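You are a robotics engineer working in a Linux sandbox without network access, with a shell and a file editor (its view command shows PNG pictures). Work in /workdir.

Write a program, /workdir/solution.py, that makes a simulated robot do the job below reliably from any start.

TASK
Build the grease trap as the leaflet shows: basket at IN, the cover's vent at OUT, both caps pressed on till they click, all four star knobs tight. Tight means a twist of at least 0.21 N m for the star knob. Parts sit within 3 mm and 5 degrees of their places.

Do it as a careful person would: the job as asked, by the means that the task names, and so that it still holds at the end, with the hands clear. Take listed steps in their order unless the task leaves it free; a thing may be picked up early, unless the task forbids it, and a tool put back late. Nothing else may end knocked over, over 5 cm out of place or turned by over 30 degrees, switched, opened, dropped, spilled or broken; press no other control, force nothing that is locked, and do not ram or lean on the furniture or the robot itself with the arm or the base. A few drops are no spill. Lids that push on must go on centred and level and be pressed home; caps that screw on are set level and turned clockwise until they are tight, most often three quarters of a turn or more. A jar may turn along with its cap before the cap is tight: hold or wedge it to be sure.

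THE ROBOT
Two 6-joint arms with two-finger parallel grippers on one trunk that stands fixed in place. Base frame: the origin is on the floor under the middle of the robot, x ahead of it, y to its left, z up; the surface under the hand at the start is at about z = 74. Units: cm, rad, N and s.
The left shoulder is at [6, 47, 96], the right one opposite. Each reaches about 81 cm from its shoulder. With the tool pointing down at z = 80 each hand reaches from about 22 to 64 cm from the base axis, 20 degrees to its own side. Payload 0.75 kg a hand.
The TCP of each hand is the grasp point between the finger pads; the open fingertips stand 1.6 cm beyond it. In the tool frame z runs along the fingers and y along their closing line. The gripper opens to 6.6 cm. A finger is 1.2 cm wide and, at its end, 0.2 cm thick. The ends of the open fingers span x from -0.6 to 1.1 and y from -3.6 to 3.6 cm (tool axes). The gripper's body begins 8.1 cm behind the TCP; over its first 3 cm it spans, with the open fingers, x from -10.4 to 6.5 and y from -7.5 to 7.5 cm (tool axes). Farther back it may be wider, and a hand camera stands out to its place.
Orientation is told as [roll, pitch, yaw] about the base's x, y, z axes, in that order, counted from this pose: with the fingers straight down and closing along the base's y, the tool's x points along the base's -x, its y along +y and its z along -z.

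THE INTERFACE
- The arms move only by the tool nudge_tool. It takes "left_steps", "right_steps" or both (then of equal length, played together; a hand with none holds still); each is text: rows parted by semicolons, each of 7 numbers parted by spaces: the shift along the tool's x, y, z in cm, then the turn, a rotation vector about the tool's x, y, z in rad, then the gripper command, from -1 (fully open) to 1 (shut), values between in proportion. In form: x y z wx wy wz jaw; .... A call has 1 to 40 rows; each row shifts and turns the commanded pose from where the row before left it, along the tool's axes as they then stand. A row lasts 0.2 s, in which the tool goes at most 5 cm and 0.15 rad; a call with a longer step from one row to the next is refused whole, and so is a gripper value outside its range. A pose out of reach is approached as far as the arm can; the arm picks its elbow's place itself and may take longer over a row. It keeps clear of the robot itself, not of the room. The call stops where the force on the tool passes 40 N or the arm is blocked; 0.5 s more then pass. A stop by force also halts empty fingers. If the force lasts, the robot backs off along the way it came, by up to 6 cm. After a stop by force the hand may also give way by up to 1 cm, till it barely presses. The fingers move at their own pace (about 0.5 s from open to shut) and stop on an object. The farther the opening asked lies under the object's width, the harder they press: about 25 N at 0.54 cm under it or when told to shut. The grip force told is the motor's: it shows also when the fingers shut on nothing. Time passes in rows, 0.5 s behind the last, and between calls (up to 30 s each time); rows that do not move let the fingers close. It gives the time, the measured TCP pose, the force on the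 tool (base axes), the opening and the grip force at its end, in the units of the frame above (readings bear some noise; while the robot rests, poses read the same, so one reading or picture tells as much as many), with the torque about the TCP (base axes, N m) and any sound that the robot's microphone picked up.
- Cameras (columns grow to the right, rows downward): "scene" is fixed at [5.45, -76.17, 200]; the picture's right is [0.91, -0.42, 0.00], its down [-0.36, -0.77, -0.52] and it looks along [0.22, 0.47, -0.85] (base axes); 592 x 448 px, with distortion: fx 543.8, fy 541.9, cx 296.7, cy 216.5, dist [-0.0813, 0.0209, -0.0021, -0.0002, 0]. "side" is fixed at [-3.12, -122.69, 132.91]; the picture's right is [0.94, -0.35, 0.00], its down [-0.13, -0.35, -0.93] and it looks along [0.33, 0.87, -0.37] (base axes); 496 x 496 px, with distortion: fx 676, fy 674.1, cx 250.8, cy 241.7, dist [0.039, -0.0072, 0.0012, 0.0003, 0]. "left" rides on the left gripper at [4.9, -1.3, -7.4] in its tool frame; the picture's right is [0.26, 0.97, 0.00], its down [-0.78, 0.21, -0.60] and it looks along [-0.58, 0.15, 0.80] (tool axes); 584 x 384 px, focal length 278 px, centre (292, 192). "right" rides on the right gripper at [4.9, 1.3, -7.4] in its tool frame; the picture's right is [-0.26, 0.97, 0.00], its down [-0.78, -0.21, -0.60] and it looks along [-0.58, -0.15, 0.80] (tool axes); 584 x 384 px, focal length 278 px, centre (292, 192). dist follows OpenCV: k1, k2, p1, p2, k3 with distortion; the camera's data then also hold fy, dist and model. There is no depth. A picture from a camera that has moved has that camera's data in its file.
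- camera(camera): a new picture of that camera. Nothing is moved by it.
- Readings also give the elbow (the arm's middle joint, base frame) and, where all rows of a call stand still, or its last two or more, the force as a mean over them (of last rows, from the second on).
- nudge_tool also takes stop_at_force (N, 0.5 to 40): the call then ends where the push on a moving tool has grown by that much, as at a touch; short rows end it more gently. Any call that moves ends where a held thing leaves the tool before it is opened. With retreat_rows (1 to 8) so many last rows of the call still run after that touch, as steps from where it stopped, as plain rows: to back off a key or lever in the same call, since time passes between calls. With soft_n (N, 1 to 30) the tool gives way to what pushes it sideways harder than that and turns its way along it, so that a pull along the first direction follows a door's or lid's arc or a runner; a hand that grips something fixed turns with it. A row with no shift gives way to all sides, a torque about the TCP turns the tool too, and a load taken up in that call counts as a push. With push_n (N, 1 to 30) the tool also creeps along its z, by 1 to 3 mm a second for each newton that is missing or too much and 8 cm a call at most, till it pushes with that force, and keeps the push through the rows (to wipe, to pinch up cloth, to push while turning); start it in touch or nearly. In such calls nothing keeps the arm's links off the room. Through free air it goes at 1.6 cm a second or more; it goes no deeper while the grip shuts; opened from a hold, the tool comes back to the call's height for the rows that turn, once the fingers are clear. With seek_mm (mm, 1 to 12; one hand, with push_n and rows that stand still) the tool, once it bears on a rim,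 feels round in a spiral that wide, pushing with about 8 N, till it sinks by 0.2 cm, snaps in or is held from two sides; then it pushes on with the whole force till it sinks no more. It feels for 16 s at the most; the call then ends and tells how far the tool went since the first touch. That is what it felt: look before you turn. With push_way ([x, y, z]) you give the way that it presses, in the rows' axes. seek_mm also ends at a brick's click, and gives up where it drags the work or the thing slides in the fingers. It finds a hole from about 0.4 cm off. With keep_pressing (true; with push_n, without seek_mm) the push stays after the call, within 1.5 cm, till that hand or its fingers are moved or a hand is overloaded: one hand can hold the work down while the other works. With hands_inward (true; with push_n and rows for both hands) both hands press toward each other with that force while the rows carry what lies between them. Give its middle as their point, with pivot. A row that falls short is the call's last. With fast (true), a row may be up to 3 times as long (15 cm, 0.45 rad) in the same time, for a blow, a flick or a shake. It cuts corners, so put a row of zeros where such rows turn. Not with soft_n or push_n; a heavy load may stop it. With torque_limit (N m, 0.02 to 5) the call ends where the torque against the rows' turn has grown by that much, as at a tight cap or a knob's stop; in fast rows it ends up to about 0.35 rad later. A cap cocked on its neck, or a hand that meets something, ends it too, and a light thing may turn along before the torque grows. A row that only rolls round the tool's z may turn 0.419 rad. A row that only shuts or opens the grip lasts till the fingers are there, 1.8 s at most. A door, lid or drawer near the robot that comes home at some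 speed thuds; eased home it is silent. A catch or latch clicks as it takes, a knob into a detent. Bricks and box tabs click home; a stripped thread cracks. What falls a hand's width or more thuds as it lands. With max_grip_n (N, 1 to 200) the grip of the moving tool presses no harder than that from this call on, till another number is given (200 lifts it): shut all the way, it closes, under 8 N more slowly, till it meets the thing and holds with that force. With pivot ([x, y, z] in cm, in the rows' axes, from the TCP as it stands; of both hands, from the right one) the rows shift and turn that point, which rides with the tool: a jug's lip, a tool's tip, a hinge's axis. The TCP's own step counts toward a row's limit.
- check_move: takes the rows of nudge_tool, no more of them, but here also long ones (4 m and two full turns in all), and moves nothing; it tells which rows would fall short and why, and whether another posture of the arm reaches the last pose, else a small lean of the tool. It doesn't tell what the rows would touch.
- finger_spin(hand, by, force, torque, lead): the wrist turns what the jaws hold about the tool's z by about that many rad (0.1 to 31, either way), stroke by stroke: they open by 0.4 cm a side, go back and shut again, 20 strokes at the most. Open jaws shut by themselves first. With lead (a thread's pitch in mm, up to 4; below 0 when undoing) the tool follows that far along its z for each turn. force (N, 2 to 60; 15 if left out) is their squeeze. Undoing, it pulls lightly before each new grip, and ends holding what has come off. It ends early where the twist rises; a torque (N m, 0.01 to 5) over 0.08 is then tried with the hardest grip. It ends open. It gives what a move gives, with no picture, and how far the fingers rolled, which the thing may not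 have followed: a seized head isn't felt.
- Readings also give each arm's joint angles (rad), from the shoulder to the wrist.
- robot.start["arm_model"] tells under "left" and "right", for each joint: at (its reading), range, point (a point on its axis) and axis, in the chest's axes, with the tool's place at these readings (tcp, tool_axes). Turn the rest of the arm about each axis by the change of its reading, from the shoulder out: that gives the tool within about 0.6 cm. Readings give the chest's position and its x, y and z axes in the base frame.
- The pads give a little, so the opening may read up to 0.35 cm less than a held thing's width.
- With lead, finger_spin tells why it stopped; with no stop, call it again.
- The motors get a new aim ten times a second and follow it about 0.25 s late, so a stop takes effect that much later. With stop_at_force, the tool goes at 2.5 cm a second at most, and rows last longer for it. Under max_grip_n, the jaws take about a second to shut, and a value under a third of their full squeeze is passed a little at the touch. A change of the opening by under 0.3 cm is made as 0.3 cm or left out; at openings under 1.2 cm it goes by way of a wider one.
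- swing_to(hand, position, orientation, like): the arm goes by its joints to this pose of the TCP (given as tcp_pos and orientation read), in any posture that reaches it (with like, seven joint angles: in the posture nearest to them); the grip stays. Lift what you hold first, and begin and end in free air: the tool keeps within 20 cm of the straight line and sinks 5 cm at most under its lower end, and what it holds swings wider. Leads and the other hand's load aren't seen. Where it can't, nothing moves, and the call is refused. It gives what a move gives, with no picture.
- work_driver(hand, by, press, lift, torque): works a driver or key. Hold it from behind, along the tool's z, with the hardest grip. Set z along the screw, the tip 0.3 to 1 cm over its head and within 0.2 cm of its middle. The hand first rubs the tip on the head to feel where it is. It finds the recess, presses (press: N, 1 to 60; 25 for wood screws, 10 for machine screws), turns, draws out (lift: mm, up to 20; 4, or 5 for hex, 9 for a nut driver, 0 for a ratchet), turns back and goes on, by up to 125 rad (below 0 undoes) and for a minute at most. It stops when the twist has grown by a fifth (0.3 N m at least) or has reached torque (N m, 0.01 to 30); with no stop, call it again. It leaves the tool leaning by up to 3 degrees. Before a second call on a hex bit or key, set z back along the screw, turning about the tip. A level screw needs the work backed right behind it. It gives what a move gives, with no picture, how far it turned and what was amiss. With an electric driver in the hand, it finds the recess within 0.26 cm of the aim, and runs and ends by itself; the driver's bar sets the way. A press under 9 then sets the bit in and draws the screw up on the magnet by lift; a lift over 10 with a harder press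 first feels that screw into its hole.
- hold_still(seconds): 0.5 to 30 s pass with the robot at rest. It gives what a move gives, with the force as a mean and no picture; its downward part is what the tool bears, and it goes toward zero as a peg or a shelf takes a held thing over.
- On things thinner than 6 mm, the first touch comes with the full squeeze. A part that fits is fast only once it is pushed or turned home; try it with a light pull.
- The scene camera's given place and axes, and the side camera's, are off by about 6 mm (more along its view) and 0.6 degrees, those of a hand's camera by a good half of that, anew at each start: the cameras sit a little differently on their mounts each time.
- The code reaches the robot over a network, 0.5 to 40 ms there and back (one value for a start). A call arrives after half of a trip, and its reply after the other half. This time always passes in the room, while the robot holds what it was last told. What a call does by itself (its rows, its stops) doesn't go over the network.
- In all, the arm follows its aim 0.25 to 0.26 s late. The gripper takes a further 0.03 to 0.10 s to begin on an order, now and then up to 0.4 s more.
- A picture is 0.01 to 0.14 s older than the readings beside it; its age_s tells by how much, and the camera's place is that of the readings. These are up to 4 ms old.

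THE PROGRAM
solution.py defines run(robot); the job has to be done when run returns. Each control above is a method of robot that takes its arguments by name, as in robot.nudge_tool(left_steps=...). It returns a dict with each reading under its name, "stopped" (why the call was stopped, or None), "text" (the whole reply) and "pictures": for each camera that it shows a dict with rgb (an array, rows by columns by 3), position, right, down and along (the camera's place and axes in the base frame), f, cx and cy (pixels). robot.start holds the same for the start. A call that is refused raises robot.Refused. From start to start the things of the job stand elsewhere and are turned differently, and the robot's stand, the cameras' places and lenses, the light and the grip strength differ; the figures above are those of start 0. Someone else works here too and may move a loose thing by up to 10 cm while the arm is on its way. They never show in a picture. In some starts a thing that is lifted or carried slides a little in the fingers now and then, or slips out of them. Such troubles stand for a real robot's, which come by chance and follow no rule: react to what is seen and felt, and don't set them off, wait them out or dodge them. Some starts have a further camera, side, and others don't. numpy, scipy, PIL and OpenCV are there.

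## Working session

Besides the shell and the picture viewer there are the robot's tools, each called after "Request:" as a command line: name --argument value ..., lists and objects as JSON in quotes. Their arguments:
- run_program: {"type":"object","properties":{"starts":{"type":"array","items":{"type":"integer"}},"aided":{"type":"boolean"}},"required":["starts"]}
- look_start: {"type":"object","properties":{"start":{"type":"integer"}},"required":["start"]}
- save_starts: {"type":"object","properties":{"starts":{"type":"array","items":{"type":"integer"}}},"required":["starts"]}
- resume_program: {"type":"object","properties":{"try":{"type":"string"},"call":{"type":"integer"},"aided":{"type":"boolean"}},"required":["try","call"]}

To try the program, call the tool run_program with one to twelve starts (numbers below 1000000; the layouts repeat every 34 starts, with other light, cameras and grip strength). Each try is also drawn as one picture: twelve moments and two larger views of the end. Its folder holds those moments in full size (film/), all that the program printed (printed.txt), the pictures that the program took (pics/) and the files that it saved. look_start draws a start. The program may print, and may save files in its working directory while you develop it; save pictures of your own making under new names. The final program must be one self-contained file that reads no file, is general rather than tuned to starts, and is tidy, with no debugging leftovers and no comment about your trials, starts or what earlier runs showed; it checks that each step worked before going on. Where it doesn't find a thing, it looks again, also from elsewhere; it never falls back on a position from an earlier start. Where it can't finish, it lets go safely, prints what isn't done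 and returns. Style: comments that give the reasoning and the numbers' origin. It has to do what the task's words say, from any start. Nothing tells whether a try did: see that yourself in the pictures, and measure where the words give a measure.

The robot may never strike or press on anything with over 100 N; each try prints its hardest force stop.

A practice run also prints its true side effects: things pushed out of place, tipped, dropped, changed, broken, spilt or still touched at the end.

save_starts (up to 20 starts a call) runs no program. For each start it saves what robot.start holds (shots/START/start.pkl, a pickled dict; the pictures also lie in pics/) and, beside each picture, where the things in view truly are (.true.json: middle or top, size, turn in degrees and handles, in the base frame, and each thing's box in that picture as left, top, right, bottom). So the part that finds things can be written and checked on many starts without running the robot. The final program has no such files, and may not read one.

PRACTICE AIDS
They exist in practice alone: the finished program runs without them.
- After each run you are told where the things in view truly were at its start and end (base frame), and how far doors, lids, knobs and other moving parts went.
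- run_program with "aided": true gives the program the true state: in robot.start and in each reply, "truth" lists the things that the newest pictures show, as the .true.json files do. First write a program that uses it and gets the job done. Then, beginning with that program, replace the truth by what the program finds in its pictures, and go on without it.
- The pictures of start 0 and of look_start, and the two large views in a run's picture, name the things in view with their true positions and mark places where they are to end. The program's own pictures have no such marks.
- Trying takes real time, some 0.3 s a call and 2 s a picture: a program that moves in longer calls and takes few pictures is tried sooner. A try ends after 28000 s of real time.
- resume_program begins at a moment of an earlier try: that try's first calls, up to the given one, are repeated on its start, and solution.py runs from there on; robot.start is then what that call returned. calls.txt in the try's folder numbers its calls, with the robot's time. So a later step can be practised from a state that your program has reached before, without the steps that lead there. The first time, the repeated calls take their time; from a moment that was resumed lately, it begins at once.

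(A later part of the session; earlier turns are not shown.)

```bash
cd /workdir && cat dev/mc_insert.py dev/ma_station.py
```

```text
from mb_handle import *
# ======================================================================================
# Building in. The free hand's camera watches the part and the tank together, so that what the arms' readings
# are still off by drops out.
# ======================================================================================
# A pinched part can slide along the pads and swivel between them, but hardly move across them (tool axes).
SLIDE = np.diag(np.array([0.25, 0.12, 0.25, 0.8 * DEG, 3 * DEG, 0.8 * DEG]) ** 2)
# Larger slips are sought from these starting points, the smallest first.
SLIPS = [shift(0.6 * x, 0, 0.6 * z) @ turn(k * 8 * DEG * Y)
         for x, z, k in sorted(product(range(-4, 5), repeat=3), key=lambda slip: norm(np.multiply(slip, (1.4, 1, 1.2))))[:130]]
FIT_ERROR = spread(0.04, 0.04, 0.1, 0.1)        # no fit is better than the shapes are
SUNK = 0.78                                     # a knob stands 0.95 cm high on the stud's end, 0.6 on its thread


def carried(point, T):
    """How a small step about a point moves the pose T."""
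    J = np.eye(6)
    J[:3, 3:] = np.cross(np.eye(3), T[:3, 3] - point).T
    return J


def way_in(step, side):
    """A part's poses, told from its seat, from just over the mouth to just inside it."""
    over = shift((step.mouth + 0.5) * Z)
    if step.name in FITTINGS:                   # first the groove meets the wall, 0.6 cm deeper the web meets the notch
        return [over, shift((step.mouth - 0.8) * Z), shift((step.mouth - 1.8) * Z)]
    if "plate" not in step.name:
        return [over, shift(max(step.mouth - 1.3, -0.3) * Z)]
    # A plate has 1.5 mm of play a side. So one corner goes in first, 2 mm off its wall, and is then pressed
    # against that wall while the other corner comes down.
    tilted = turn(-side * 5 * DEG * X, about=(0, side * 7.55, 0))
    return [shift(0, -side * 0.2, step.mouth + 0.5) @ tilted, shift(0, -side * 0.2, step.mouth - 0.65) @ tilted,
            shift(0, side * 0.25, step.mouth - 0.75) @ tilted, shift(0, side * 0.25, step.mouth - 0.9),
            shift(0, side * 0.1, step.mouth - 1.8)]


class Placing:
    """The last few cm of a held part's way to its seat. `watched` tells whether the other hand looks on."""

    def __init__(self, world, arm, step, seat):
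        self.world, self.arm, self.step, self.seat, self.watched = world, arm, step, seat, False

    def tool(self, offset):
        """The tool's pose that holds the part so far off its seat."""
        return self.world.tank.pose @ self.seat @ offset @ inv(self.arm.hold)

    @property
    def offset(self):
        return inv(self.world.tank.pose @ self.seat) @ self.arm.tool @ self.arm.hold

    @property
    def height(self):
        middle = self.arm.held.shape.middle
        return apply(self.offset, middle)[2] - middle[2]

    def views(self):
        return [self.world.picture(arm) for arm in (self.world.arms if self.watched else [self.arm])]

    def sight(self):
        self.world.sight(self.arm, self.watched)

    def slide_in(self):
        arm, step, tool = self.arm, self.step, self.tool
        self.sight()
        over, *way = max((way_in(step, side) for side in BOTH), key=lambda way: arm.margin(tool(way[0])))
        for _ in range(4):
            above = max(min(step.clear, self.height) - step.mouth - 0.5, 0)
            arm.move(tool(shift(above * Z) @ over), tool(over), pace=1.2)
            self.sight()
            arm.settle(tool(over), point=arm.hold[:3, 3])
            arm.clicked = False
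            if self.enter(way) and self.is_inside():
                break
            arm.move_toward(shift((step.mouth + 0.8 - self.height) * Z) @ arm.tool, pace=1.0, bound=True)
        else:
            raise Setback(f"the {step.name} does not go in")
        if step.mouth > 1.2:                    # a cap is as far down as it goes
            if self.height > 1.0:
                arm.move(tool(shift(0.6 * Z)), pace=1.2, stop_at_force=25)
            if self.height < 1.5:
                arm.move(tool(shift(-0.4 * Z)), pace=0.6, bound=True)
            if self.height > 0.3:
                arm.push(10)
            if self.height > 0.5:
                raise Setback(f"the {step.name} sticks {self.height:.1f} cm over its seat")

    def enter(self, way):
        """Go on into the mouth. True if the hand has got as low as it then should."""
        arm, step = self.arm, self.step
        if step.name in (*FITTINGS, "cover"):
            for offset in way:
                arm.move(self.tool(offset), pace=0.6, bound=True)
                if self.height > offset[2, 3] + 0.5:
                    arm.push(6, seek_mm=6)
                if self.height > offset[2, 3] + 0.6:
                    return False
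            return True
        arm.move(*(self.tool(offset) for offset in way), pace=0.6, bound=True)
        if step.name.endswith("cap"):
            if not arm.clicked and self.height > step.mouth - 0.2:
                arm.push(8, seek_mm=4)
            if self.height < step.mouth:
                arm.press_till_click()
            return arm.clicked or self.height < step.mouth - 0.35
        return self.height < step.mouth - 0.7

    def is_inside(self):
        """A part that has caught on the rim slides or swivels in the fingers, and the hand does not feel that."""
        step = self.step
        if step.mouth < 5:
            return True
        self.sight()
        corners = self.arm.held.shape.corners
        feet = corners[np.abs(corners[:, 2]) < 0.01]
        moves = apply(self.offset, feet) - feet
        return (np.abs(moves[:, :2]).max() < (0.7 if step.name == "basket" else 0.4)
                and moves[:, 2].max() < step.mouth - (1.1 if step.name in FITTINGS else 0.6))

    def find_stud(self):
        """The cover, by which the tank is now seen, has 1 mm of play on the studs."""
        world, views = self.world, self.views()
        world.register(views)
        found = fit(SHAPES["stud"], world.tank.pose @ self.seat, spread(0.08, 0.03, 0.2, 0.2), views, world.others())
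        if found and found.share > SEEN:
            self.seat = flat(*(inv(world.tank.pose) @ found.pose)[:2, 3], self.seat[2, 3], yaw_of(self.seat))

    def start_thread(self):
        """Get a knob onto its stud and start the thread.

        Within 1.2 mm of the stud's middle the knob sinks by 3.5 mm. The arm is not that exact, and the robot's
        own search drags the tank along. So the knob is dabbed on, each time where the bore is most likely to be
        by now, and the cameras tell where it has landed."""
        arm, mouth = self.arm, self.step.mouth
        self.find_stud()
        self.sight()
        arm.move(self.tool(shift((mouth + 1.2) * Z)), pace=1.2)
        self.sight()
        spots = np.mgrid[-0.4:0.41:0.04, -0.4:0.41:0.04].reshape(2, -1).T
        chances = np.exp(-0.5 * (spots ** 2).sum(1) / 0.09 ** 2)
        drift = np.zeros(2)
        for k in range(20):
            aim = spots[np.argmax(chances)]
            up, over, down = (arm.joints(self.tool(shift(*(aim - drift), mouth + z))) for z in (1.2, 0.4, -0.45))
            # Every joint comes from the same side each time, so that its friction errs alike and can be allowed for.
            way = np.where(down > over, 1, -1)
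            arm.follow([over - way * np.maximum(np.abs(over - up), 0.007)], pace=0.9, bound=k > 0)
            arm.follow([over, down], pace=0.5)
            self.sight()
            *landed, height = self.offset[:3, 3]
            if height > mouth + 0.5:
                raise Setback("something lies on the stud")
            if (height < SUNK or norm(landed) < 0.1) and self.catches(drift):
                return
            drift += (0.6 if k else 0.9) * np.clip(landed - aim, -0.3, 0.3)
            chances *= 1 - 0.8 * np.exp(-0.5 * ((spots - landed) ** 2).sum(1) / 0.09 ** 2)
        raise Setback("the knob does not go on its stud")

    def catches(self, drift):
        """Turn the knob back and forth under a light push. If it only sinks during that, do it once more."""
        arm, turned = self.arm, self.step.turns[-1]
        for _ in range(2):
            *landed, height = self.offset[:3, 3]
            pressed = shift(*(landed - drift), height - 0.4)
            arm.move(self.tool(pressed @ turn(0.15 * Z)), self.tool(pressed @ turned), pace=0.7, bound=True)
            self.sight()
            if self.offset[2, 3] > SUNK or norm(self.offset[:2, 3]) > 0.3 or tilt_of(self.offset) > 6 * DEG:
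                break
            if height < SUNK:
                return True
        arm.move(self.tool(shift(*self.offset[:2, 3], self.step.mouth + 1.0) @ turned), pace=0.9, bound=True)
        self.sight()
        return False


class Inserter(Handler):
    def fit_held(self, arm, view):
        """Measure how the part sits in the fingers. None if the picture does not show that."""
        thing, tool, others, best = arm.held, arm.tool, self.others(arm.held), None
        # A bar that is pinched corner to corner may also roll, and a small part may settle any way round.
        slide = in_axes(SLIDE + np.diag([0, 0, 0, (0.4 * arm.hold[1, 2]) ** 2, 0, 0]), tool)
        slide += (thing.shape.radius < 3) * in_axes(spread(0, 0, 4, 8), tool @ arm.hold)
        for k, slip in enumerate(SLIPS):
            T = tool @ slip @ arm.hold
            J = carried(tool[:3, 3], T)
            found = fit(thing.shape, T, J @ slide @ J.T, [view], others, starts=24 if k else 48, keep=1 if k else 3)
            if found and (best is None or found.score > best.score + (0.1 * abs(best.score) if k else 0)):
                best = found
            if best and best.share > 0.6:
                break
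        if best and best.share > SEEN:
            thing.pose, arm.hold = best.pose, inv(tool) @ best.pose
            return best

    def register(self, views):
        """Find the tank in these pictures, then correct each camera's pose by how it shows the tank."""
        shape, others, last = self.tank.shape, self.others(self.tank), level(self.tank.pose, STAND)
        found = fit(shape, last, spread(0.4, 0.1, 0.3, 1.2), views, others)
        if found and found.share < 0.45:        # it may have been nudged
            wider = fit(shape, last, spread(1.0, 0.1, 0.3, 3), views, others)
            found = wider if wider and wider.share > found.share + 0.08 else found
        shares = [found.share if found else 0]
        for view in views if found and len(views) > 1 else ():
            own = fit(shape, found.pose, spread(0.15, 0.15, 0.2, 0.2), [view], others, starts=16)
            if own and own.share > SEEN:
                view.pose = found.pose @ inv(own.pose) @ view.pose
                shares.append(own.share)
        if max(shares) < TANK_SEEN:
            raise Setback("the tank is no longer where it was")
        self.set_tank(found.pose)

    def sight(self, arm, watched):
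        """Measure the held part against the tank."""
        thing, tank, partner = arm.held, self.tank, self.other(arm)
        # The cover hides the tank, which the watching hand has seen before.
        own = self.picture(partner if watched and thing.name == "cover" else arm)
        held = self.fit_held(arm, own)
        if not held:
            raise Setback(f"the {thing.name} is not seen in the fingers")
        if thing.name == "cover":
            return
        # Unknown are steps of the part, of the tank, and of all that the other camera sees. Each fit narrows
        # them down, and so keeps the next one from settling on the wrong edges.
        poses = {thing: held.pose, tank: level(tank.pose, STAND)}
        steps = np.zeros(18)
        cov = block_diag(held.cov + FIT_ERROR, spread(0.4, 0.1, 0.3, 1.2), spread(0.2, 0.2, 0.3, 0.3))
        one, none = np.eye(6), np.zeros((6, 6))
        sightings, seen = [(own, tank, np.c_[none, one, none])], []
        if watched:
            aside = self.picture(partner)
            sightings = [(aside, tank, np.c_[none, one, carried(held.pose[:3, 3], poses[tank])]), *sightings,
                         (aside, thing, np.c_[one, none, one])]
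        for view, target, J in sightings:
            expected = moved(poses[target], J @ steps)
            found = fit(target.shape, expected, J @ cov @ J.T + FIT_ERROR, [view], self.others(target))
            if found and found.share > (TANK_SEEN if target is tank else SEEN):
                sure = loosened(found.info, FIT_ERROR)
                cov = np.linalg.inv(np.linalg.inv(cov) + J.T @ sure @ J)
                steps = steps + cov @ J.T @ sure @ step_to(expected, found.pose)
                seen.append(target)
        if tank not in seen:
            raise Setback("the tank is no longer where it was")
        arm.hold = inv(arm.tool) @ moved(held.pose, steps[:6])
        self.set_tank(moved(poses[tank], steps[6:12]))

    def watch(self, arm, step, seat, tools):
        """Bring the other hand's camera to where it sees the mouth from aside, clear of these poses of the arm."""
        spot = apply(self.tank.pose @ seat, (step.mouth + 0.4) * Z)
        own = unit((spot - (tools[0] @ arm.mount)[:3, 3]) * [1, 1, 0])
        balls = arm.balls(arm.joints(tools)).reshape(-1, 4)

        def cost(ways, _):
            lean = np.arccos(-ways[:, 2])
            return 1.5 * np.abs(lean - 0.85) + 0.5 * np.abs(unit(ways * [1, 1, 0]) @ own)

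        for extra in (0, 6, 12):
            try:
                return self.look(self.other(arm), spot, min(18 + SHAPES[step.name].radius, 30) + extra, cost,
                                 keep_off=balls)
            except Setback:
                pass

    def set_down(self, arm, pose):
        """Put the held thing down at a pose in which it rests."""
        thing = arm.held
        self.go(arm, shift(3 * Z) @ pose @ inv(arm.hold))
        self.fit_held(arm, self.picture(arm))
        tool = pose @ inv(arm.hold)
        arm.move(shift(2.6 * Z) @ tool, shift(1.2 * Z) @ tool, pace=0.9)
        if arm.tool[2, 3] > tool[2, 3] + 1.75:  # it has missed its slot in the rack
            arm.push(6, seek_mm=6)
        arm.move(shift(-0.3 * Z) @ tool, pace=0.9, bound=True)
        self.release(arm)
        self.set_pose(thing, pose)

    def insert(self, arm, step, seat):
        """Build the held part in and let go of it."""
        thing, partner = arm.held, self.other(arm)
        job = Placing(self, arm, step, seat)
        if not self.fit_held(arm, self.picture(arm)):
            raise Setback(f"the {thing.name} is not seen in the fingers")
        tools = np.array([job.tool(shift(step.clear * Z)), job.tool(np.eye(4))])
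        if arm.margin(tools).min() < -0.08:
            raise Setback(f"as it is held, the {thing.name} does not reach its place")
        view = self.watch(arm, step, seat, tools)
        if view:
            self.register([view])
        posture = partner.q
        self.go(arm, job.tool(shift((step.clear + 0.8) * Z)))       # it may have slipped lower on the way
        job.watched = view and (np.abs(partner.q - posture).max() < 0.05 or self.watch(arm, step, seat, tools))
        job.start_thread() if step.name == "star knob" else job.slide_in()
        self.release(arm)
        thing.clicked = arm.clicked
        self.confirm(thing, step, job.views())

    def nearest_seat(self, thing, step):
        """The seat nearest to a part as it was last seen, and by how many cm it misses being in it."""
        seen, middle = inv(self.tank.pose) @ thing.pose, thing.shape.middle
        seat = min(step.seats, key=lambda seat: norm(seat - seen))
        off = apply(seen, middle) - apply(seat, middle)
        # A cap has yet to be pressed and a knob to be turned down. Nothing can stand lower than its seat.
        high = SUNK if step.name == "star knob" else step.mouth + 0.1 if step.name.endswith("cap") else 0.4
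        miss = max(norm(off[:2]) - (0.7 if step.name == "cover" else 0.4), off[2] - high, 5 * (tilt_of(seen) - 8 * DEG))
        return flat(*seat[:2, 3], seen[2, 3], yaw_of(seen)) if step.name == "star knob" else seat, miss

    def confirm(self, thing, step, views):
        """Note whether these pictures show a part in its place, now that it has been let go."""
        if step.name != "cover":
            self.register(views)
        # The guides leave a part next to no play, but for a knob's turn; the cover has hidden the tank for a while.
        cov = {"star knob": spread(0.12, 0.3, 2, 8), "cover": spread(0.3, 0.3, 1, 1)}.get(step.name, spread(0.12, 0.3, 0.5, 1))
        found = fit(thing.shape, self.tank.pose @ self.nearest_seat(thing, step)[0], cov, views, self.others(thing))
        if found and found.share > SEEN:
            self.set_pose(thing, found.pose)
            seat, miss = self.nearest_seat(thing, step)
            if miss < 0:
                thing.seat, thing.built_in = seat, True
                self.set_tank(found.pose @ inv(seat) if step.name == "cover" else self.tank.pose)

    def press(self, cap):
        """Press a cap home with the shut fingertips."""
        spot = apply(cap.pose, cap.shape.corners[:, 2].max() * Z)
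        tools = shift(spot) @ GAZES @ shift(-0.5, 0, -1.6)         # the middle of the fingers' ends
        free = self.gaps(placed(hand_balls(0.0), shift(0.3 * Z) @ tools), self.others(cap)).min(1) > 0.2
        costs = [np.where(free & (arm.margin(shift(3 * Z) @ tools) > 0.05) & (arm.margin(tools) > 0.05),
                          tools[:, 2, 2] + 0.01 * np.abs(arm.joints(tools)[:, 5]), np.inf) for arm in self.arms]
        k, best = np.unravel_index(np.argmin(costs), np.shape(costs))
        if costs[k][best] == np.inf:
            raise Setback(f"neither hand reaches the {cap.name}")
        arm, tool = self.arms[k], tools[best]
        self.make_way(arm, spot)
        arm.grip(0.0)
        self.go(arm, shift(3 * Z) @ tool)
        arm.clicked = False
        arm.move(shift(1.0 * Z) @ tool, tool, pace=0.8)
        arm.press_till_click()
        cap.clicked = arm.clicked
        arm.move(shift(3 * Z) @ tool, pace=1.2)
        if not cap.clicked:
            raise Setback(f"the {cap.name} does not click")
from m9_plan import *
# ======================================================================================
# Stations. Neither arm reaches all over the tank from above, so the tank is drawn to where they do.
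# ======================================================================================
UPRIGHT_REACH = 56.5                            # from the shoulder, for a hand that turns a knob without leaning


def level_poses(places):
    """Poses on the table for rows of x, y and yaw."""
    poses = np.tile(np.eye(4), (len(places), 1, 1))
    poses[:, :3, :3] = Rotation.from_rotvec(np.outer(places[:, 2], Z)).as_matrix()
    poses[:, :3, 3] = np.c_[places[:, :2], np.full(len(places), STAND)]
    return poses


def place_of(T):
    return np.array([T[0, 3], T[1, 3], yaw_of(T)])


def haul(a, b):
    """How far the tank's ends travel between places."""
    return np.linalg.norm((b - a)[..., :2], axis=-1) + 13 * np.abs(wrap((b - a)[..., 2]))


class Stations(Planner):
    def leeway(self, places):
        """How far the tank at these places is from meeting a loose thing, or from leaving the table."""
        points = np.vstack([apply(thing.pose, thing.kind.balls[:, :3]) for thing in self.things
                            if thing is not self.tank and thing.seat is None])
        points = points[np.abs(points[:, 1]) < 36]
        half = np.c_[np.where(points[:, 2] > TABLE + 6, 15.6, 13), np.where(points[:, 2] > TABLE + 11, 9.9, 8)]
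        poses = level_poses(places)
        gaps = [(np.abs((points - part[:, None, :3, 3]) @ part[:, :3, :2]) - half).max(2).min(1)
                for part in np.array_split(poses, len(poses) // 200 + 1)]
        feet = placed(np.array([(x * 13, y * 8, 0, 0) for x, y in product(BOTH, BOTH)], float), poses)
        return np.minimum(np.concatenate(gaps) - 1.2, self.on_table(feet).min(1) + 1.0)

    def rate_stations(self):
        """List the places where the tank can stand, and what each step would cost with the tank there."""
        places = np.mgrid[33:60:1.5, -14:17:1.5, -np.pi:np.pi - 0.01:np.pi / 18].reshape(3, -1).T
        self.stations = places[self.leeway(places) > 0]
        things = []
        for step in STEPS:
            things.append(self.choose(step, things))
        self.station_costs = np.array([self.rate(thing, step) for thing, step in zip(things, STEPS)]).T

    def rate(self, thing, step):
        poses = level_poses(self.stations)
        grasps, turns, seats = GRASPS[thing.name], thing.kind.turns, poses @ step.seat
        reach = np.min([np.linalg.norm(seats[:, :2, 3] - arm.shoulder[:2], axis=1) for arm in self.arms], 0)
        turning = (thing.name == "star knob") * np.interp(reach - UPRIGHT_REACH, (-2, 0, 0.1), (0, 0.3, 3.0))
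        if thing.built_in:
            return 4 * turning
        alike = np.array([thing.pose @ turn(Z * k * 2 * np.pi / turns) for k in range(turns)])
        own = grasps.costs + self.crowding(thing, self.tank.pose @ step.seat, np.arange(len(grasps.costs)),
                                           [(self.tank.shape, self.tank.pose)])
        fitting, best = np.flatnonzero(own < own.min() + (0.01 if turns > 2 else 2)), np.inf
        for arm in self.arms:
            takes = self.usable(arm, thing, alike, self.rise_for(thing)).min(0)
            # A part can be set down and taken anew, but there is little room for that where both arms reach.
            detour = np.inf if "plate" in thing.name else 2.5 if np.isfinite(takes).any() and thing.name != "cover" else 5
            takes = own[fitting] + np.minimum(takes[fitting], detour)
            good = np.argsort(takes)[:80]
            puts = np.vstack([self.grasp_costs(arm, thing, part, step.clear, fitting[good])
                              for part in np.array_split(seats, 8)])
            best = np.minimum(best, (1.5 * puts + takes[good]).min(1))
        beside = (np.abs(((thing.middle - poses[:, :3, 3])[:, None] @ poses[:, :3, :2])[:, 0]) - (13, 9.9)).max(1)
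        best += 0.1 * np.maximum(9 - beside, 0) * (thing.middle[2] < TABLE + 8)        # the hand needs room by the part
        return np.minimum(best + turning, 12)

    def best_station(self, costs):
        """Where the tank should go for steps with these costs, with at most one more move to come; None to stay."""
        def effort(a, b):
            return 1.3 + 0.03 * haul(a, b)

        places, here, totals = self.stations, place_of(self.tank.pose), costs.sum(1)
        for k in range(1, costs.shape[1]):
            tails = costs[:, k:].sum(1)
            later = np.argsort(tails)[:30]
            totals = np.minimum(totals, costs[:, :k].sum(1) + (effort(places[:, None], places[later]) + tails[later]).min(1))
        nearest, best = np.argmin(haul(here, places)), np.argmin(totals + effort(here, places))
        if haul(here, places[nearest]) > 3 or totals[best] + effort(here, places[best]) < totals[nearest]:
            return places[best]

    def station_for(self, thing, step, test):
        """The best station for a part's step at which the test raises no setback; None if the tank is there."""
        costs, here = self.station_costs[:, STEPS.index(step):].copy(), self.tank.pose
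        costs[:, 0] = self.rate(thing, step)
        for _ in range(8):
            goal = self.best_station(costs)
            self.set_tank(here if goal is None else level_poses(goal[None])[0])
            try:
                test()
                return goal
            except Setback as setback:
                costs[haul(place_of(self.tank.pose), self.stations) < 6, 0] += 8
                reason = setback
            finally:
                self.set_tank(here)
        raise reason

    def way_to(self, goal):
        """Places of the tank, a cm apart, that lead to the goal: straight, or with a turn at a roomy spot."""
        here, ways = place_of(self.tank.pose), []
        for angle in wrap(goal[2] - here[2]) + np.array([-2 * np.pi, 0, 2 * np.pi]):
            end = np.r_[goal[:2], here[2] + angle]
            spots = np.mgrid[38:57:2.0, -10:13:2.0].reshape(2, -1).T
            if abs(angle) < 4.5:
                ways += [[here, end]] + [[here, np.r_[spot, here[2]], np.r_[spot, end[2]], end] for spot in spots]

        def filled(corners, every):
            return np.vstack([here, *(np.linspace(a, b, int(norm((b - a) * [1, 1, 13]) / every) + 2)[1:]
                                      for a, b in zip(corners, corners[1:]))])

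        def cost(places):
            return (np.linalg.norm(np.diff(places, axis=0) * [1, 1, 13], axis=1).sum()
                    + 30 * np.maximum(0.5 - self.leeway(places), 0).sum())

        def strain(places):
            own = GRASPS[self.tank.name].costs
            best = np.min([self.grasp_costs(arm, self.tank, level_poses(places), 0) + own for arm in self.arms], (0, 2))
            return 6 * np.clip(best - 0.7, 0, 4).sum()

        costs, best = [cost(filled(corners, 2.5)) for corners in ways], (np.inf,)
        for k in np.argsort(costs):
            if costs[k] < best[0]:
                best = min(best, (costs[k] + strain(filled(ways[k], 2.5)), k))
        return filled(ways[best[1]], 1.0)

    def best_pinch(self, places):
        """The arm and grasp that draw the tank farthest along these places, and through how many of them."""
        thing, poses, best = self.tank, level_poses(places), (-np.inf,)
        loose = [(other.shape, other.pose) for other in self.things if other is not thing and other.seat is None]
        # A pinch bears little torque. The table's friction acts on the tank as on a ring of 8 cm radius.
        drag = unit(np.gradient(places, axis=0) * [1, 1, 8])
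        levers = (poses[:, None] @ GRASPS[thing.name].poses)[..., :2, 3] - places[:, None, :2]
        torques = np.abs(8 * drag[:, 2:] - levers[..., 0] * drag[:, 1:2] + levers[..., 1] * drag[:, :1])
        for arm in self.arms:
            first = self.usable(arm, thing, poses[:1], 0)[0] + self.own_costs(thing)
            chosen = np.flatnonzero(np.isfinite(first))
            if len(chosen):
                costs = self.grasp_costs(arm, thing, poses, 0, chosen) + 0.06 * torques[:, chosen]
                costs += [self.crowding(thing, pose, chosen, loose) for pose in poses]
                # Each cm gained is worth a little, and arriving saves a new grasp.
                worth = (0.06 * np.arange(len(poses)) + (np.arange(len(poses)) == len(poses) - 1))[:, None]
                worth = worth - np.maximum.accumulate(costs) - 0.3 * first[chosen]
                worth[:min(3, len(poses) - 1)] = -np.inf
                last, k = np.unravel_index(np.argmax(worth), worth.shape)
                best = max(best, (worth[last, k], arm, chosen[k], last + 1), key=lambda pinch: pinch[0])
        if best[0] == -np.inf:
            raise Setback(f"neither hand can draw the {thing.name} on")
        return best[1:]
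```

```bash
cd /workdir && cat dev/m5_arm.py dev/md_knob.py
```

```text
from m4_vision import *
from m3_parts import *
# ======================================================================================
# The arms. Lengths and ranges are those of robot.start["arm_model"], the hand's from its pictures.
# ======================================================================================
DOWN = np.diag([-1.0, 1.0, -1.0])               # the tool's axes at orientation [0, 0, 0]
UPPER_ARM, FOREARM, HAND, KINK = 30.58, 30.0, 20.0, 0.1958
# The joints: waist, shoulder, elbow, forearm roll, wrist pitch, hand roll. The limits keep clear of the stops,
# of the stretched elbow and of the straight wrist, where small moves of the tool need large ones of the joints.
LOWEST = np.array([-2.0, -1.6, KINK + 0.40, -2.3, 0.22, -2.92])
HIGHEST = np.array([2.4, 1.14, 2.85, 2.3, 2.08, 2.92])
# Friction holds each joint this far (rad) behind its aim, as seen in slow moves to and fro.
PLAY = np.array([5.0, 11.8, 6.8, 2.3, 2.0, 4.5]) / 1000
STIFFNESS = np.array([100, 240, 200, 30, 110, 20])      # N m per rad, as seen in pressing on a board
OPEN = 6.6


def chain(side, q):
    """The tool's pose, and a point on and the way of each joint's axis; side is 1 for right, -1 for left."""
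    waist = rot(Z * side * q[0])
    shoulder = np.array([6, -47 * side, 96.0])
    elbow = shoulder + waist @ [UPPER_ARM * np.sin(q[1] + KINK), 0, UPPER_ARM * np.cos(q[1] + KINK)]
    forearm = waist @ rot(Y * (q[1] + q[2])) @ rot(Z * side * q[3])
    wrist = elbow + FOREARM * forearm[:, 2]
    hand = forearm @ rot(Y * q[4]) @ rot(Z * side * q[5])
    axes = [side * Z, waist[:, 1], waist[:, 1], side * forearm[:, 2], forearm[:, 1], side * hand[:, 2]]
    return (frame(hand, wrist + HAND * hand[:, 2]), np.array([shoulder, shoulder, elbow, wrist, wrist, wrist]),
            np.array(axes))


def angles(side, T):
    """Joint angles, elbow up, for tool poses (..., 4, 4); beyond reach the elbow comes out straight."""
    wrist = T[..., :3, 3] - HAND * T[..., :3, 2] - [6, -47 * side, 96]
    length = np.linalg.norm(wrist, axis=-1)
    waist = np.arctan2(wrist[..., 1], wrist[..., 0])
    lean = np.arctan2(np.hypot(wrist[..., 0], wrist[..., 1]), wrist[..., 2])
    upper, fore = (np.arccos(np.clip((a * a + length ** 2 - b * b) / (2 * a * length), -1, 1))
                   for a, b in ((UPPER_ARM, FOREARM), (FOREARM, UPPER_ARM)))
    c, s = np.cos(waist)[..., None], np.sin(waist)[..., None]
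    out, across, up = c * T[..., 0, :3] + s * T[..., 1, :3], c * T[..., 1, :3] - s * T[..., 0, :3], T[..., 2, :3]
    c, s = np.cos(lean + fore)[..., None], np.sin(lean + fore)[..., None]
    under, along = c * out - s * up, s * out + c * up
    return np.stack([side * waist, lean - upper - KINK, upper + fore + KINK,
                     side * np.arctan2(across[..., 2], under[..., 2]), np.arccos(np.clip(along[..., 2], -1, 1)),
                     side * np.arctan2(along[..., 1], -along[..., 0])], -1)


def finger_outline(side, opening, z, x0, x1, inner, outer):
    return [(x, side * (opening / 2 + y), z) for x, y in ((x1, inner), (x1, outer), (x0, outer), (x0, inner))]


# Cross sections of a finger: z, x from and to, and its inner and outer face counted from the pad.
FINGER = ((1.59, -0.03, 0.98, 0, 0.11), (-3.0, -1.7, 1.85, 0.457, 2.24), (-4.3, -2.3, 2.4, 0.55, 2.95),
          (-6.6, -2.65, 2.65, 0.7, 2.95))


def finger_solids(opening):
    return [Solid(finger_outline(s, opening, *a), finger_outline(s, opening, *b), drawn=False)
            for s in BOTH for a, b in zip(FINGER, FINGER[1:])]


def finger_tips(opening):
    """The tapered ends of the fingers, by which a hand's camera finds its own place on the hand."""
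    solids = finger_solids(opening)[::3]
    return Shape(solids, 0.15, [line for s in solids for line in (*zip(*s.ends), s.ends[0][[0, 3]])])


def finger_balls():
    """The shut fingers as balls (x, y, z, radius), as wide at their ends as the pads are."""
    balls, z = [], 1.5
    sections = np.array(FINGER)[::-1].T
    while z > -7.5:
        x0, x1, inner, outer = (np.interp(z, sections[0], column) for column in sections[1:])
        x0, x1, r = min(x0, -0.6), max(x1, 1.1), max(outer - inner, 0.2) / 2
        balls += [(x, s * (inner + r), z, r) for s in BOTH
                  for x in np.linspace(x0 + r, x1 - r, int((x1 - x0) / max(2 * r, 0.45)) + 1)]
        z -= max(1.5 * r, 0.35)
    return np.array(balls)


FINGER_BALLS = finger_balls()
# Behind the fingers: their rail, the camera, the bracket opposite it, and the wrist.
BODY_BALLS = np.array([(x, y, -10.0, 2.1) for x in (-1.3, 1.3) for y in np.linspace(-5.6, 5.6, 5)]
                      + [(4.7, y, z, 2.1) for y in (-1.5, 1.5) for z in (-8.4, -11.0)]
                      + [(x, y, -11.0, 2.9) for x in (-7.7, -4.5) for y in (-2.2, 2.2)] + [(-8, 0, -14, 3.3)]
                      + [(0, 0, z, 4.0) for z in (-13.5, -17.0, -20.5)])


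def hand_balls(opening):
    return np.vstack([FINGER_BALLS + np.outer(np.sign(FINGER_BALLS[:, 1]), [0, opening / 2, 0, 0]), BODY_BALLS])


def placed(balls, poses):
    """Balls at each of these poses: (..., balls, 4)."""
    points = balls[:, :3] @ np.swapaxes(poses[..., :3, :3], -1, -2) + poses[..., None, :3, 3]
    return np.concatenate([points, np.broadcast_to(balls[:, 3:], points.shape[:-1] + (1,))], -1)


# Ways of looking: straight down and from up to 60 degrees aside, each in 16 rolls.
GAZES = np.array([frame(rot(lean * DEG * rot(Z * way) @ X) @ DOWN @ rot(Z * roll))
                  for lean, ways in ((0, 1), (15, 6), (30, 12), (45, 16), (60, 16))
                  for way in np.arange(ways) * 2 * np.pi / ways for roll in np.arange(16) * np.pi / 8])


class Arm:
    """One arm. The motors' readings are off by a few degrees, but by the same few all through a run:
    with `offsets` added they give the true joint angles `q` and the true pose `tool`."""

    def __init__(self, robot, name):
        self.robot, self.name, self.side = robot, name, 1 if name == "right" else -1
        self.shoulder = np.array([6, -47 * self.side, 96.0])
        self.offsets, self.calibrated = np.zeros(6), False
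        self.lag = np.zeros(6)                  # how far each joint's aim is ahead of the joint
        self.jaw = OPEN                         # the opening asked for
        self.held = self.hold = None            # the thing in the fingers, and its pose in the tool's frame
        self.width = 0.0                        # the opening at which the fingers met it
        self.clicked = False                    # whether a catch was heard since this was last reset
        self.note(robot.start)
        self.target = self.q
        self.told_mount = inv(self.read) @ View(robot.start["pictures"][name]).pose
        self.mount, self.cast = self.told_mount, np.zeros(3)

    def note(self, reply):
        self.reply = reply
        self.listen(reply)
        orientation = Rotation.from_euler("xyz", reply[self.name + "_orientation"]).as_matrix()
        self.read = frame(orientation @ DOWN, reply[self.name + "_tcp_pos"])
        self.opening = reply[self.name + "_opening"]
        self.force, self.torque = (np.array(reply[self.name + key]) for key in ("_ft_force", "_torque"))

    def listen(self, reply):
        heard = " ".join(line for line in reply["text"].splitlines() if line.startswith("heard"))
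        for sound in re.findall("snap|click|pop", heard):           # a cap pops as it comes off again
            self.clicked = sound != "pop"

    @property
    def q(self):
        return angles(self.side, self.read) + self.offsets

    @property
    def tool(self):
        return chain(self.side, self.q)[0]

    def joints(self, T):
        return angles(self.side, T)

    def margin(self, T):
        """How far (rad) the joints are from their limits at these poses; below 0 they are out of reach."""
        q = self.joints(T) - self.offsets
        return np.minimum(q - LOWEST, HIGHEST - q).min(-1)

    def viewpoints(self, spot, distance):
        """Tool poses in reach that show the spot between the fingertips, 11 degrees above the picture's middle."""
        poses = shift(spot) @ GAZES @ shift(-distance * Z) @ turn(-0.2 * X) @ inv(self.mount)
        return poses[self.margin(poses) > 0.1]

    def balls(self, path):
        """The arm and what it holds, as balls, at each of these postures."""
        hand = hand_balls(self.opening if self.held else max(self.opening, self.jaw))
        if self.held:
            hand = np.vstack([hand, placed(self.held.kind.balls, self.hold)])
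        tools, points, _ = zip(*(chain(self.side, q) for q in path))
        shares = np.linspace(0, 1, 5, endpoint=False)[:, None]
        links = [np.vstack([a + shares * (b - a) for a, b in (p[1:3], p[2:4])])[2:] for p in points]
        return np.concatenate([placed(hand, np.array(tools)), np.pad(links, ((0, 0), (0, 0), (0, 1)),
                                                                     constant_values=4.0)], 1)

    def picture(self):
        reply = self.robot.camera(camera=self.name)
        self.listen(reply)
        view = View(reply["pictures"][self.name])
        self.read = view.pose @ inv(self.told_mount)
        view.arm, view.read, view.opening, view.cast = self, self.read, self.opening, self.cast
        self.pose_view(view)
        return view

    def pose_view(self, view):
        """Give a picture of this arm its true camera pose, and blank out the fingers."""
        view.tool = chain(self.side, angles(self.side, view.read) + self.offsets)[0]
        view.pose = view.tool @ self.mount
        view.free[:] = True
        view.blank([apply(view.tool, solid.corners) for solid in finger_solids(view.opening)], 3)

    def send(self, rows, **options):
        """Rows of shift and turn, at most 40 to a call, till one is stopped."""
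        jaw = 1 - 2 * self.jaw / OPEN
        lines = [" ".join(f"{v:.5f}" for v in (*row, jaw)) for row in rows]
        for k in range(0, len(lines), 40):
            try:
                self.note(self.robot.nudge_tool(**{self.name + "_steps": ";".join(lines[k:k + 40])}, **options))
            except self.robot.Refused as refusal:
                raise Setback(f"a move was refused: {refusal}") from None
            if self.reply["stopped"]:
                self.take_stock()
                return False
        return True

    def wind_up(self, force, torque=(0, 0, 0)):
        """How far each joint's aim has to lead for the tool to exert this."""
        tool, points, axes = chain(self.side, self.q)
        return (np.cross(axes, tool[:3, 3] - points) @ force / 100 + axes @ torque) / STIFFNESS

    def take_stock(self):
        """Once the robot has shifted its aim by itself, only the motors' torques tell where that lies."""
        lead = self.wind_up(-self.force, -self.torque)
        self.lag = np.clip(lead, -PLAY, PLAY)
        self.target = self.q + (lead - self.lag) * [1, 1, 1, 0, 1, 0]       # the rolls' torques are mostly noise

    def follow(self, path, pace=3.0, bound=False, **options):
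        """Go through joint angles at `pace` cm a row. Each joint's aim leads by the play on the side it moves
        to; so the tool arrives within about a millimetre instead of a centimetre. A hand that is `bound` by
        what it touches goes on from its last target, else its push would add up. False if it was stopped."""
        start = self.target if bound else self.q
        path = np.array([start, *path])
        lags, last = [self.lag], start
        for q in path[1:]:
            moves = np.abs(q - last) > 0.0008           # half a step of the encoders
            lags.append(np.where(moves, np.sign(q - last) * PLAY, lags[-1]))
            last = np.where(moves, q, last)
        aims = path - self.offsets + lags
        # Time the rows by the larger of the tool's way and turn; the last ones slow down, so nothing overshoots.
        poses = [chain(self.side, q)[0] for q in aims]
        gaps = [max(norm(b[:3, 3] - a[:3, 3]) / pace, norm(rotvec(inv(a) @ b)) / (0.045 * pace), 1e-6)
                for a, b in zip(poses, poses[1:])]
        times = np.r_[0, np.cumsum(gaps)]
        ends = [t for t in (0.45, times[-1] - 0.6, times[-1] - 0.15) if 0 < t < times[-1] > 1.2] + [times[-1]]
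        if times[-1] > 1.2:
            ends = [*np.linspace(ends[0], ends[1], int(ends[1] - ends[0]) + 2), *ends[2:]]
        rows, pose = [], poses[0]
        for t in ends:
            aim = chain(self.side, [np.interp(t, times, column) for column in aims.T])[0]
            step = inv(pose) @ aim
            parts = int(max(norm(step[:3, 3]) / 4.9, norm(rotvec(step)) / 0.148)) + 1
            spin = rotvec(step) / parts
            rows += [np.r_[rot(-k * spin) @ step[:3, 3] / parts, spin] for k in range(parts)]
            pose = aim
        done = self.send(rows + [np.zeros(6)], **options)
        # A joint that has not stirred has taken up only as much play as its aim has moved.
        stuck = (np.abs(self.q - start) < 0.002) & (np.abs(path - start).max(0) < 0.02)
        if done:
            self.lag = np.clip(lags[-1] + stuck * (path[-1] - self.q), -PLAY, PLAY)
            self.target = path[-1] + lags[-1] - self.lag
        return done

    def move(self, *poses, bound=False, **options):
        """Straight lines through these poses."""
        poses = lines_through(chain(self.side, self.target)[0] if bound else self.tool, *poses)
        if self.margin(poses[-1]) < -0.15:
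            raise Setback(f"the {self.name} arm does not reach that far")
        return self.follow(self.joints(poses), bound=bound, **options)

    def move_toward(self, T, **options):
        """Go straight toward a pose, as far as the arm reaches."""
        poses = lines_through(self.tool, T, every=0.3)
        reached = poses[self.margin(poses) > -0.1]
        return not len(reached) or self.move(reached[-1], **options)

    def settle(self, T, within=0.08, point=(0, 0, 0)):
        """Correct the pose till this point of the tool is within so many cm of its place."""
        for _ in range(4):
            if norm(apply(self.tool, point) - apply(T, point)) < within and norm(rotvec(inv(T) @ self.tool)) < 0.01:
                break
            self.follow([self.joints(T)], pace=1.0)

    def push(self, force, **options):
        """Press straight down with this force."""
        lower = chain(self.side, self.joints(shift(-0.5 * Z) @ self.tool) - self.offsets)[0]
        self.send([np.zeros(6)] * 10, push_n=force, push_way=unit((inv(self.read) @ lower)[:3, 3]).tolist(), **options)
        self.take_stock()

    def press_till_click(self):
        """Bear down ever harder, up to the 30 N that a push fit may need, and take the load off again. Each joint's
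        aim leads by what its own share of the force winds it up; a straight way down would push sideways too."""
        start = self.tool
        for force in np.arange(6, 37, 5):
            if self.clicked:
                break
            q = self.joints(shift((self.tool - start)[2, 3] * Z) @ start)
            self.follow([q + self.wind_up(-force * Z)], pace=1.0, bound=True)
        self.ease()

    def ease(self):
        """Aim at where the hand is, so that it no longer presses on anything."""
        self.follow([self.q], pace=1.0, bound=True)

    def still_holds(self):
        return self.opening > max(0.6 * self.width, self.width - 0.8)

    def grip(self, opening):
        self.jaw = opening
        self.send([np.zeros(6)] * 2)


def lines_through(*poses, every=1.5):
    """Poses along straight lines through these, the first left out."""
    out = []
    for A, B in zip(poses, poses[1:]):
        step = step_to(A, B)
        n = int(max(norm(step[:3]) / every, norm(step[3:]) / (0.07 * every))) + 1
        out += [moved(A, step * (k + 1) / n) for k in range(n)]
    return np.array(out)
from mc_insert import *
# ======================================================================================
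# Star knobs: about five turns of 1 mm each, in strokes as long as the arm's reach allows.
# ======================================================================================
LOBE = np.pi / 3
PITCH = 0.1
ACROSS = 2.74                                   # the knob's width over two flats
WIDE = 5.2                                      # opened so far, the fingers pass a cm outside the lobes
# Twists in N m, beyond the wrist's friction. 0.21 is asked; the mean of two readings is good to 0.02.
TIGHT, ENOUGH = 0.31, 0.255
# Grips across two flats, in the frame of a knob that is home. The first turns about the hand's last joint alone.
# The second has the fingers' middle, which lies beside the TCP, on the flats, and so bears 0.1 N m more.
SPINNING = frame(DOWN, 2.35 * Z)
WRENCHING = frame(DOWN, 2.15 * Z) @ shift(-0.48 * X)


def stroke_range(world, knob):
    """The arm, and the turns of its hand (from, down to) through which it can go. The hand has to stand
    upright: then only its last joint moves, whereas the play of the large ones would drag the tank about."""
    angles, best = np.arange(0, 4 * np.pi, 5 * DEG), (-np.inf,)
    axis = world.tank.pose @ shift(*knob.seat[:2, 3], RIM + LID)
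    tools = np.array([axis @ turn(angle * Z) @ SPINNING for angle in angles])
    for arm in world.arms:
        free = (arm.margin(tools) > 0.04) & (arm.margin(tools @ shift(-3 * Z)) > -0.1)
        free[free] = world.gaps(placed(hand_balls(WIDE), tools[free]), world.others(knob)).min(1, initial=3) > 0.1
        for first, last in np.flatnonzero(np.diff(np.r_[0, free, 0])).reshape(-1, 2):
            if (last - first) * 5 * DEG > 2 * LOBE:
                worth = min((last - first) * 5 * DEG, 5.5) + arm.margin(tools[(first + last) // 2])
                best = max(best, (worth, arm, angles[last - 1], angles[first]), key=lambda way: way[0])
    if len(best) == 1:
        raise Setback("neither hand can turn the knob there")
    return best[1:]


class Screwing:
    """A started knob's way down its stud."""

    def __init__(self, world, knob):
        self.world, self.knob, self.stud = world, knob, knob.seat[:2, 3]
        self.arm, self.first, self.last = stroke_range(world, knob)
        self.bias, self.frictions = np.zeros(3), []

    def tool(self, angle, grip):
        return shift(self.bias) @ self.world.tank.pose @ shift(*self.stud, RIM + LID) @ turn(angle * Z) @ grip

    def arc(self, a, b, grip):
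        """Going clockwise the hand presses with a few newtons, which keeps the thread engaged."""
        return self.arm.joints(np.array([shift(-0.3 * Z * (b < a)) @ self.tool(angle, grip)
                                         for angle in np.linspace(a, b, int(abs(b - a) / 0.1) + 2)[1:]]))

    def flats(self):
        """The hand's turn at which a stroke begins."""
        return self.first - (self.first - yaw_of(self.knob.seat)) % LOBE

    def twist(self):
        """The torque against a clockwise turn of the hand, with the friction of its last joint."""
        return -self.arm.torque @ self.arm.read[:3, 2]

    def see(self):
        """Follow the tank, which wanders a little with each stroke, and see how the knob stands on its stud."""
        world, knob, views = self.world, self.knob, [self.world.picture(self.arm)]
        world.register(views)
        fits = [fit(knob.shape, knob.pose @ turn(k * LOBE / 3 * Z), spread(0.15, 0.2, 0.5, 7), views, world.others(knob))
                for k in range(3)]
        found = max(filter(None, fits), key=lambda found: found.score, default=None)
        seen = found and inv(world.tank.pose) @ found.pose
        if not found or found.share < 0.27 or norm(seen[:2, 3] - self.stud) > 0.5:
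            knob.built_in = False
            raise Setback("the knob is not seen on its stud")
        knob.seat = flat(*self.stud, seen[2, 3], yaw_of(seen))
        world.set_tank(world.tank.pose @ shift(*(seen[:2, 3] - self.stud), 0))

    def close(self, grip):
        """Take hold of the knob; returns the hand's turn."""
        arm, angle = self.arm, self.flats()
        if arm.margin(self.tool((self.first + self.last) / 2, grip)) < -0.05:
            raise Setback("the tank has wandered out of reach")
        arm.settle(self.tool(angle, grip), 0.15)
        arm.grip(0.0)
        if not 2.5 < arm.opening < 3.2:
            raise Setback("the fingers missed the knob")
        return angle

    def go_back(self, angle):
        """Let go after a stroke that began at this turn of the hand, and wind the hand back."""
        arm, knob, before = self.arm, self.knob, self.knob.middle
        now = angle + 0.3 - (0.3 + yaw_of(inv(self.tool(angle, SPINNING)) @ arm.tool)) % (2 * np.pi)
        knob.seat = flat(*self.stud, knob.seat[2, 3] - PITCH * (angle - now) / (2 * np.pi), now)
        arm.grip(WIDE)
        arm.follow(self.arc(now, max(self.flats(), now), SPINNING), pace=3.2)
        self.see()
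        # Where the hand has drawn the knob, there its true middle is: aim the other way by as much.
        self.bias = np.clip(self.bias - 0.6 * (knob.middle - before) * [1, 1, 0], -0.35, 0.35)

    def spin(self):
        """One long stroke. False if the knob has begun to bear."""
        angle = self.close(SPINNING)
        free = self.arm.follow(self.arc(angle, self.last, SPINNING), pace=3.2, bound=True, torque_limit=0.15)
        if free:                                # the reading is all friction then
            self.frictions.append(self.twist())
        self.go_back(angle)
        return free

    def wrench(self):
        """Turn on in small steps, each good for 0.035 N m, and return the highest twist reached. The fingers may
        first slide for up to 8 steps, till they lie flat on the knob. If the twist stops growing after that,
        the tank turns along or they slide off again, and more would only do harm."""
        arm, angle = self.arm, self.close(WRENCHING)
        friction = np.median(self.frictions) if len(self.frictions) > 2 else 0.13
        twists, means, bearing = [0.0], [], []
        for now in angle - 0.06 * np.arange(20):
            arm.follow(self.arc(now, now - 0.06, WRENCHING), pace=1.0, bound=True)
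            twists.append(self.twist() - friction)
            means.append(np.mean(twists[-2:]))
            if bearing or arm.opening < ACROSS + 0.03 or len(means) > 8:
                bearing.append(means[-1])
            stalled = max(bearing, default=0) > 0.15 and np.argmax(bearing) < len(bearing) - 3
            if means[-1] > TIGHT or stalled or arm.opening < ACROSS - 0.12:
                break
        self.go_back(angle)
        return max(means)

    def finish(self):
        arm, twists = self.arm, []
        self.world.make_way(arm, self.knob.middle)
        arm.jaw = WIDE
        self.world.go(arm, self.tool(self.flats(), SPINNING) @ shift(-3 * Z))
        self.see()
        tool = self.tool(self.flats(), SPINNING)
        arm.move(tool @ shift(-3 * Z), tool, pace=1.2)
        for _ in range(int(70 / (self.first - self.last - LOBE))):          # the thread is 40 rad long
            if twists and twists[-1] > 0.12 or not self.spin():
                twists.append(self.wrench())
                # Weak fingers may not get that far, but what several tries agree on needs less margin.
                if twists[-1] > ENOUGH or len(twists) > 2 and min(twists[-3:]) > 0.21:
                    return arm.move(arm.tool @ shift(-3 * Z), pace=1.5)
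                if len(twists) > 5:
                    break
        raise Setback("the knob does not get tight")
```

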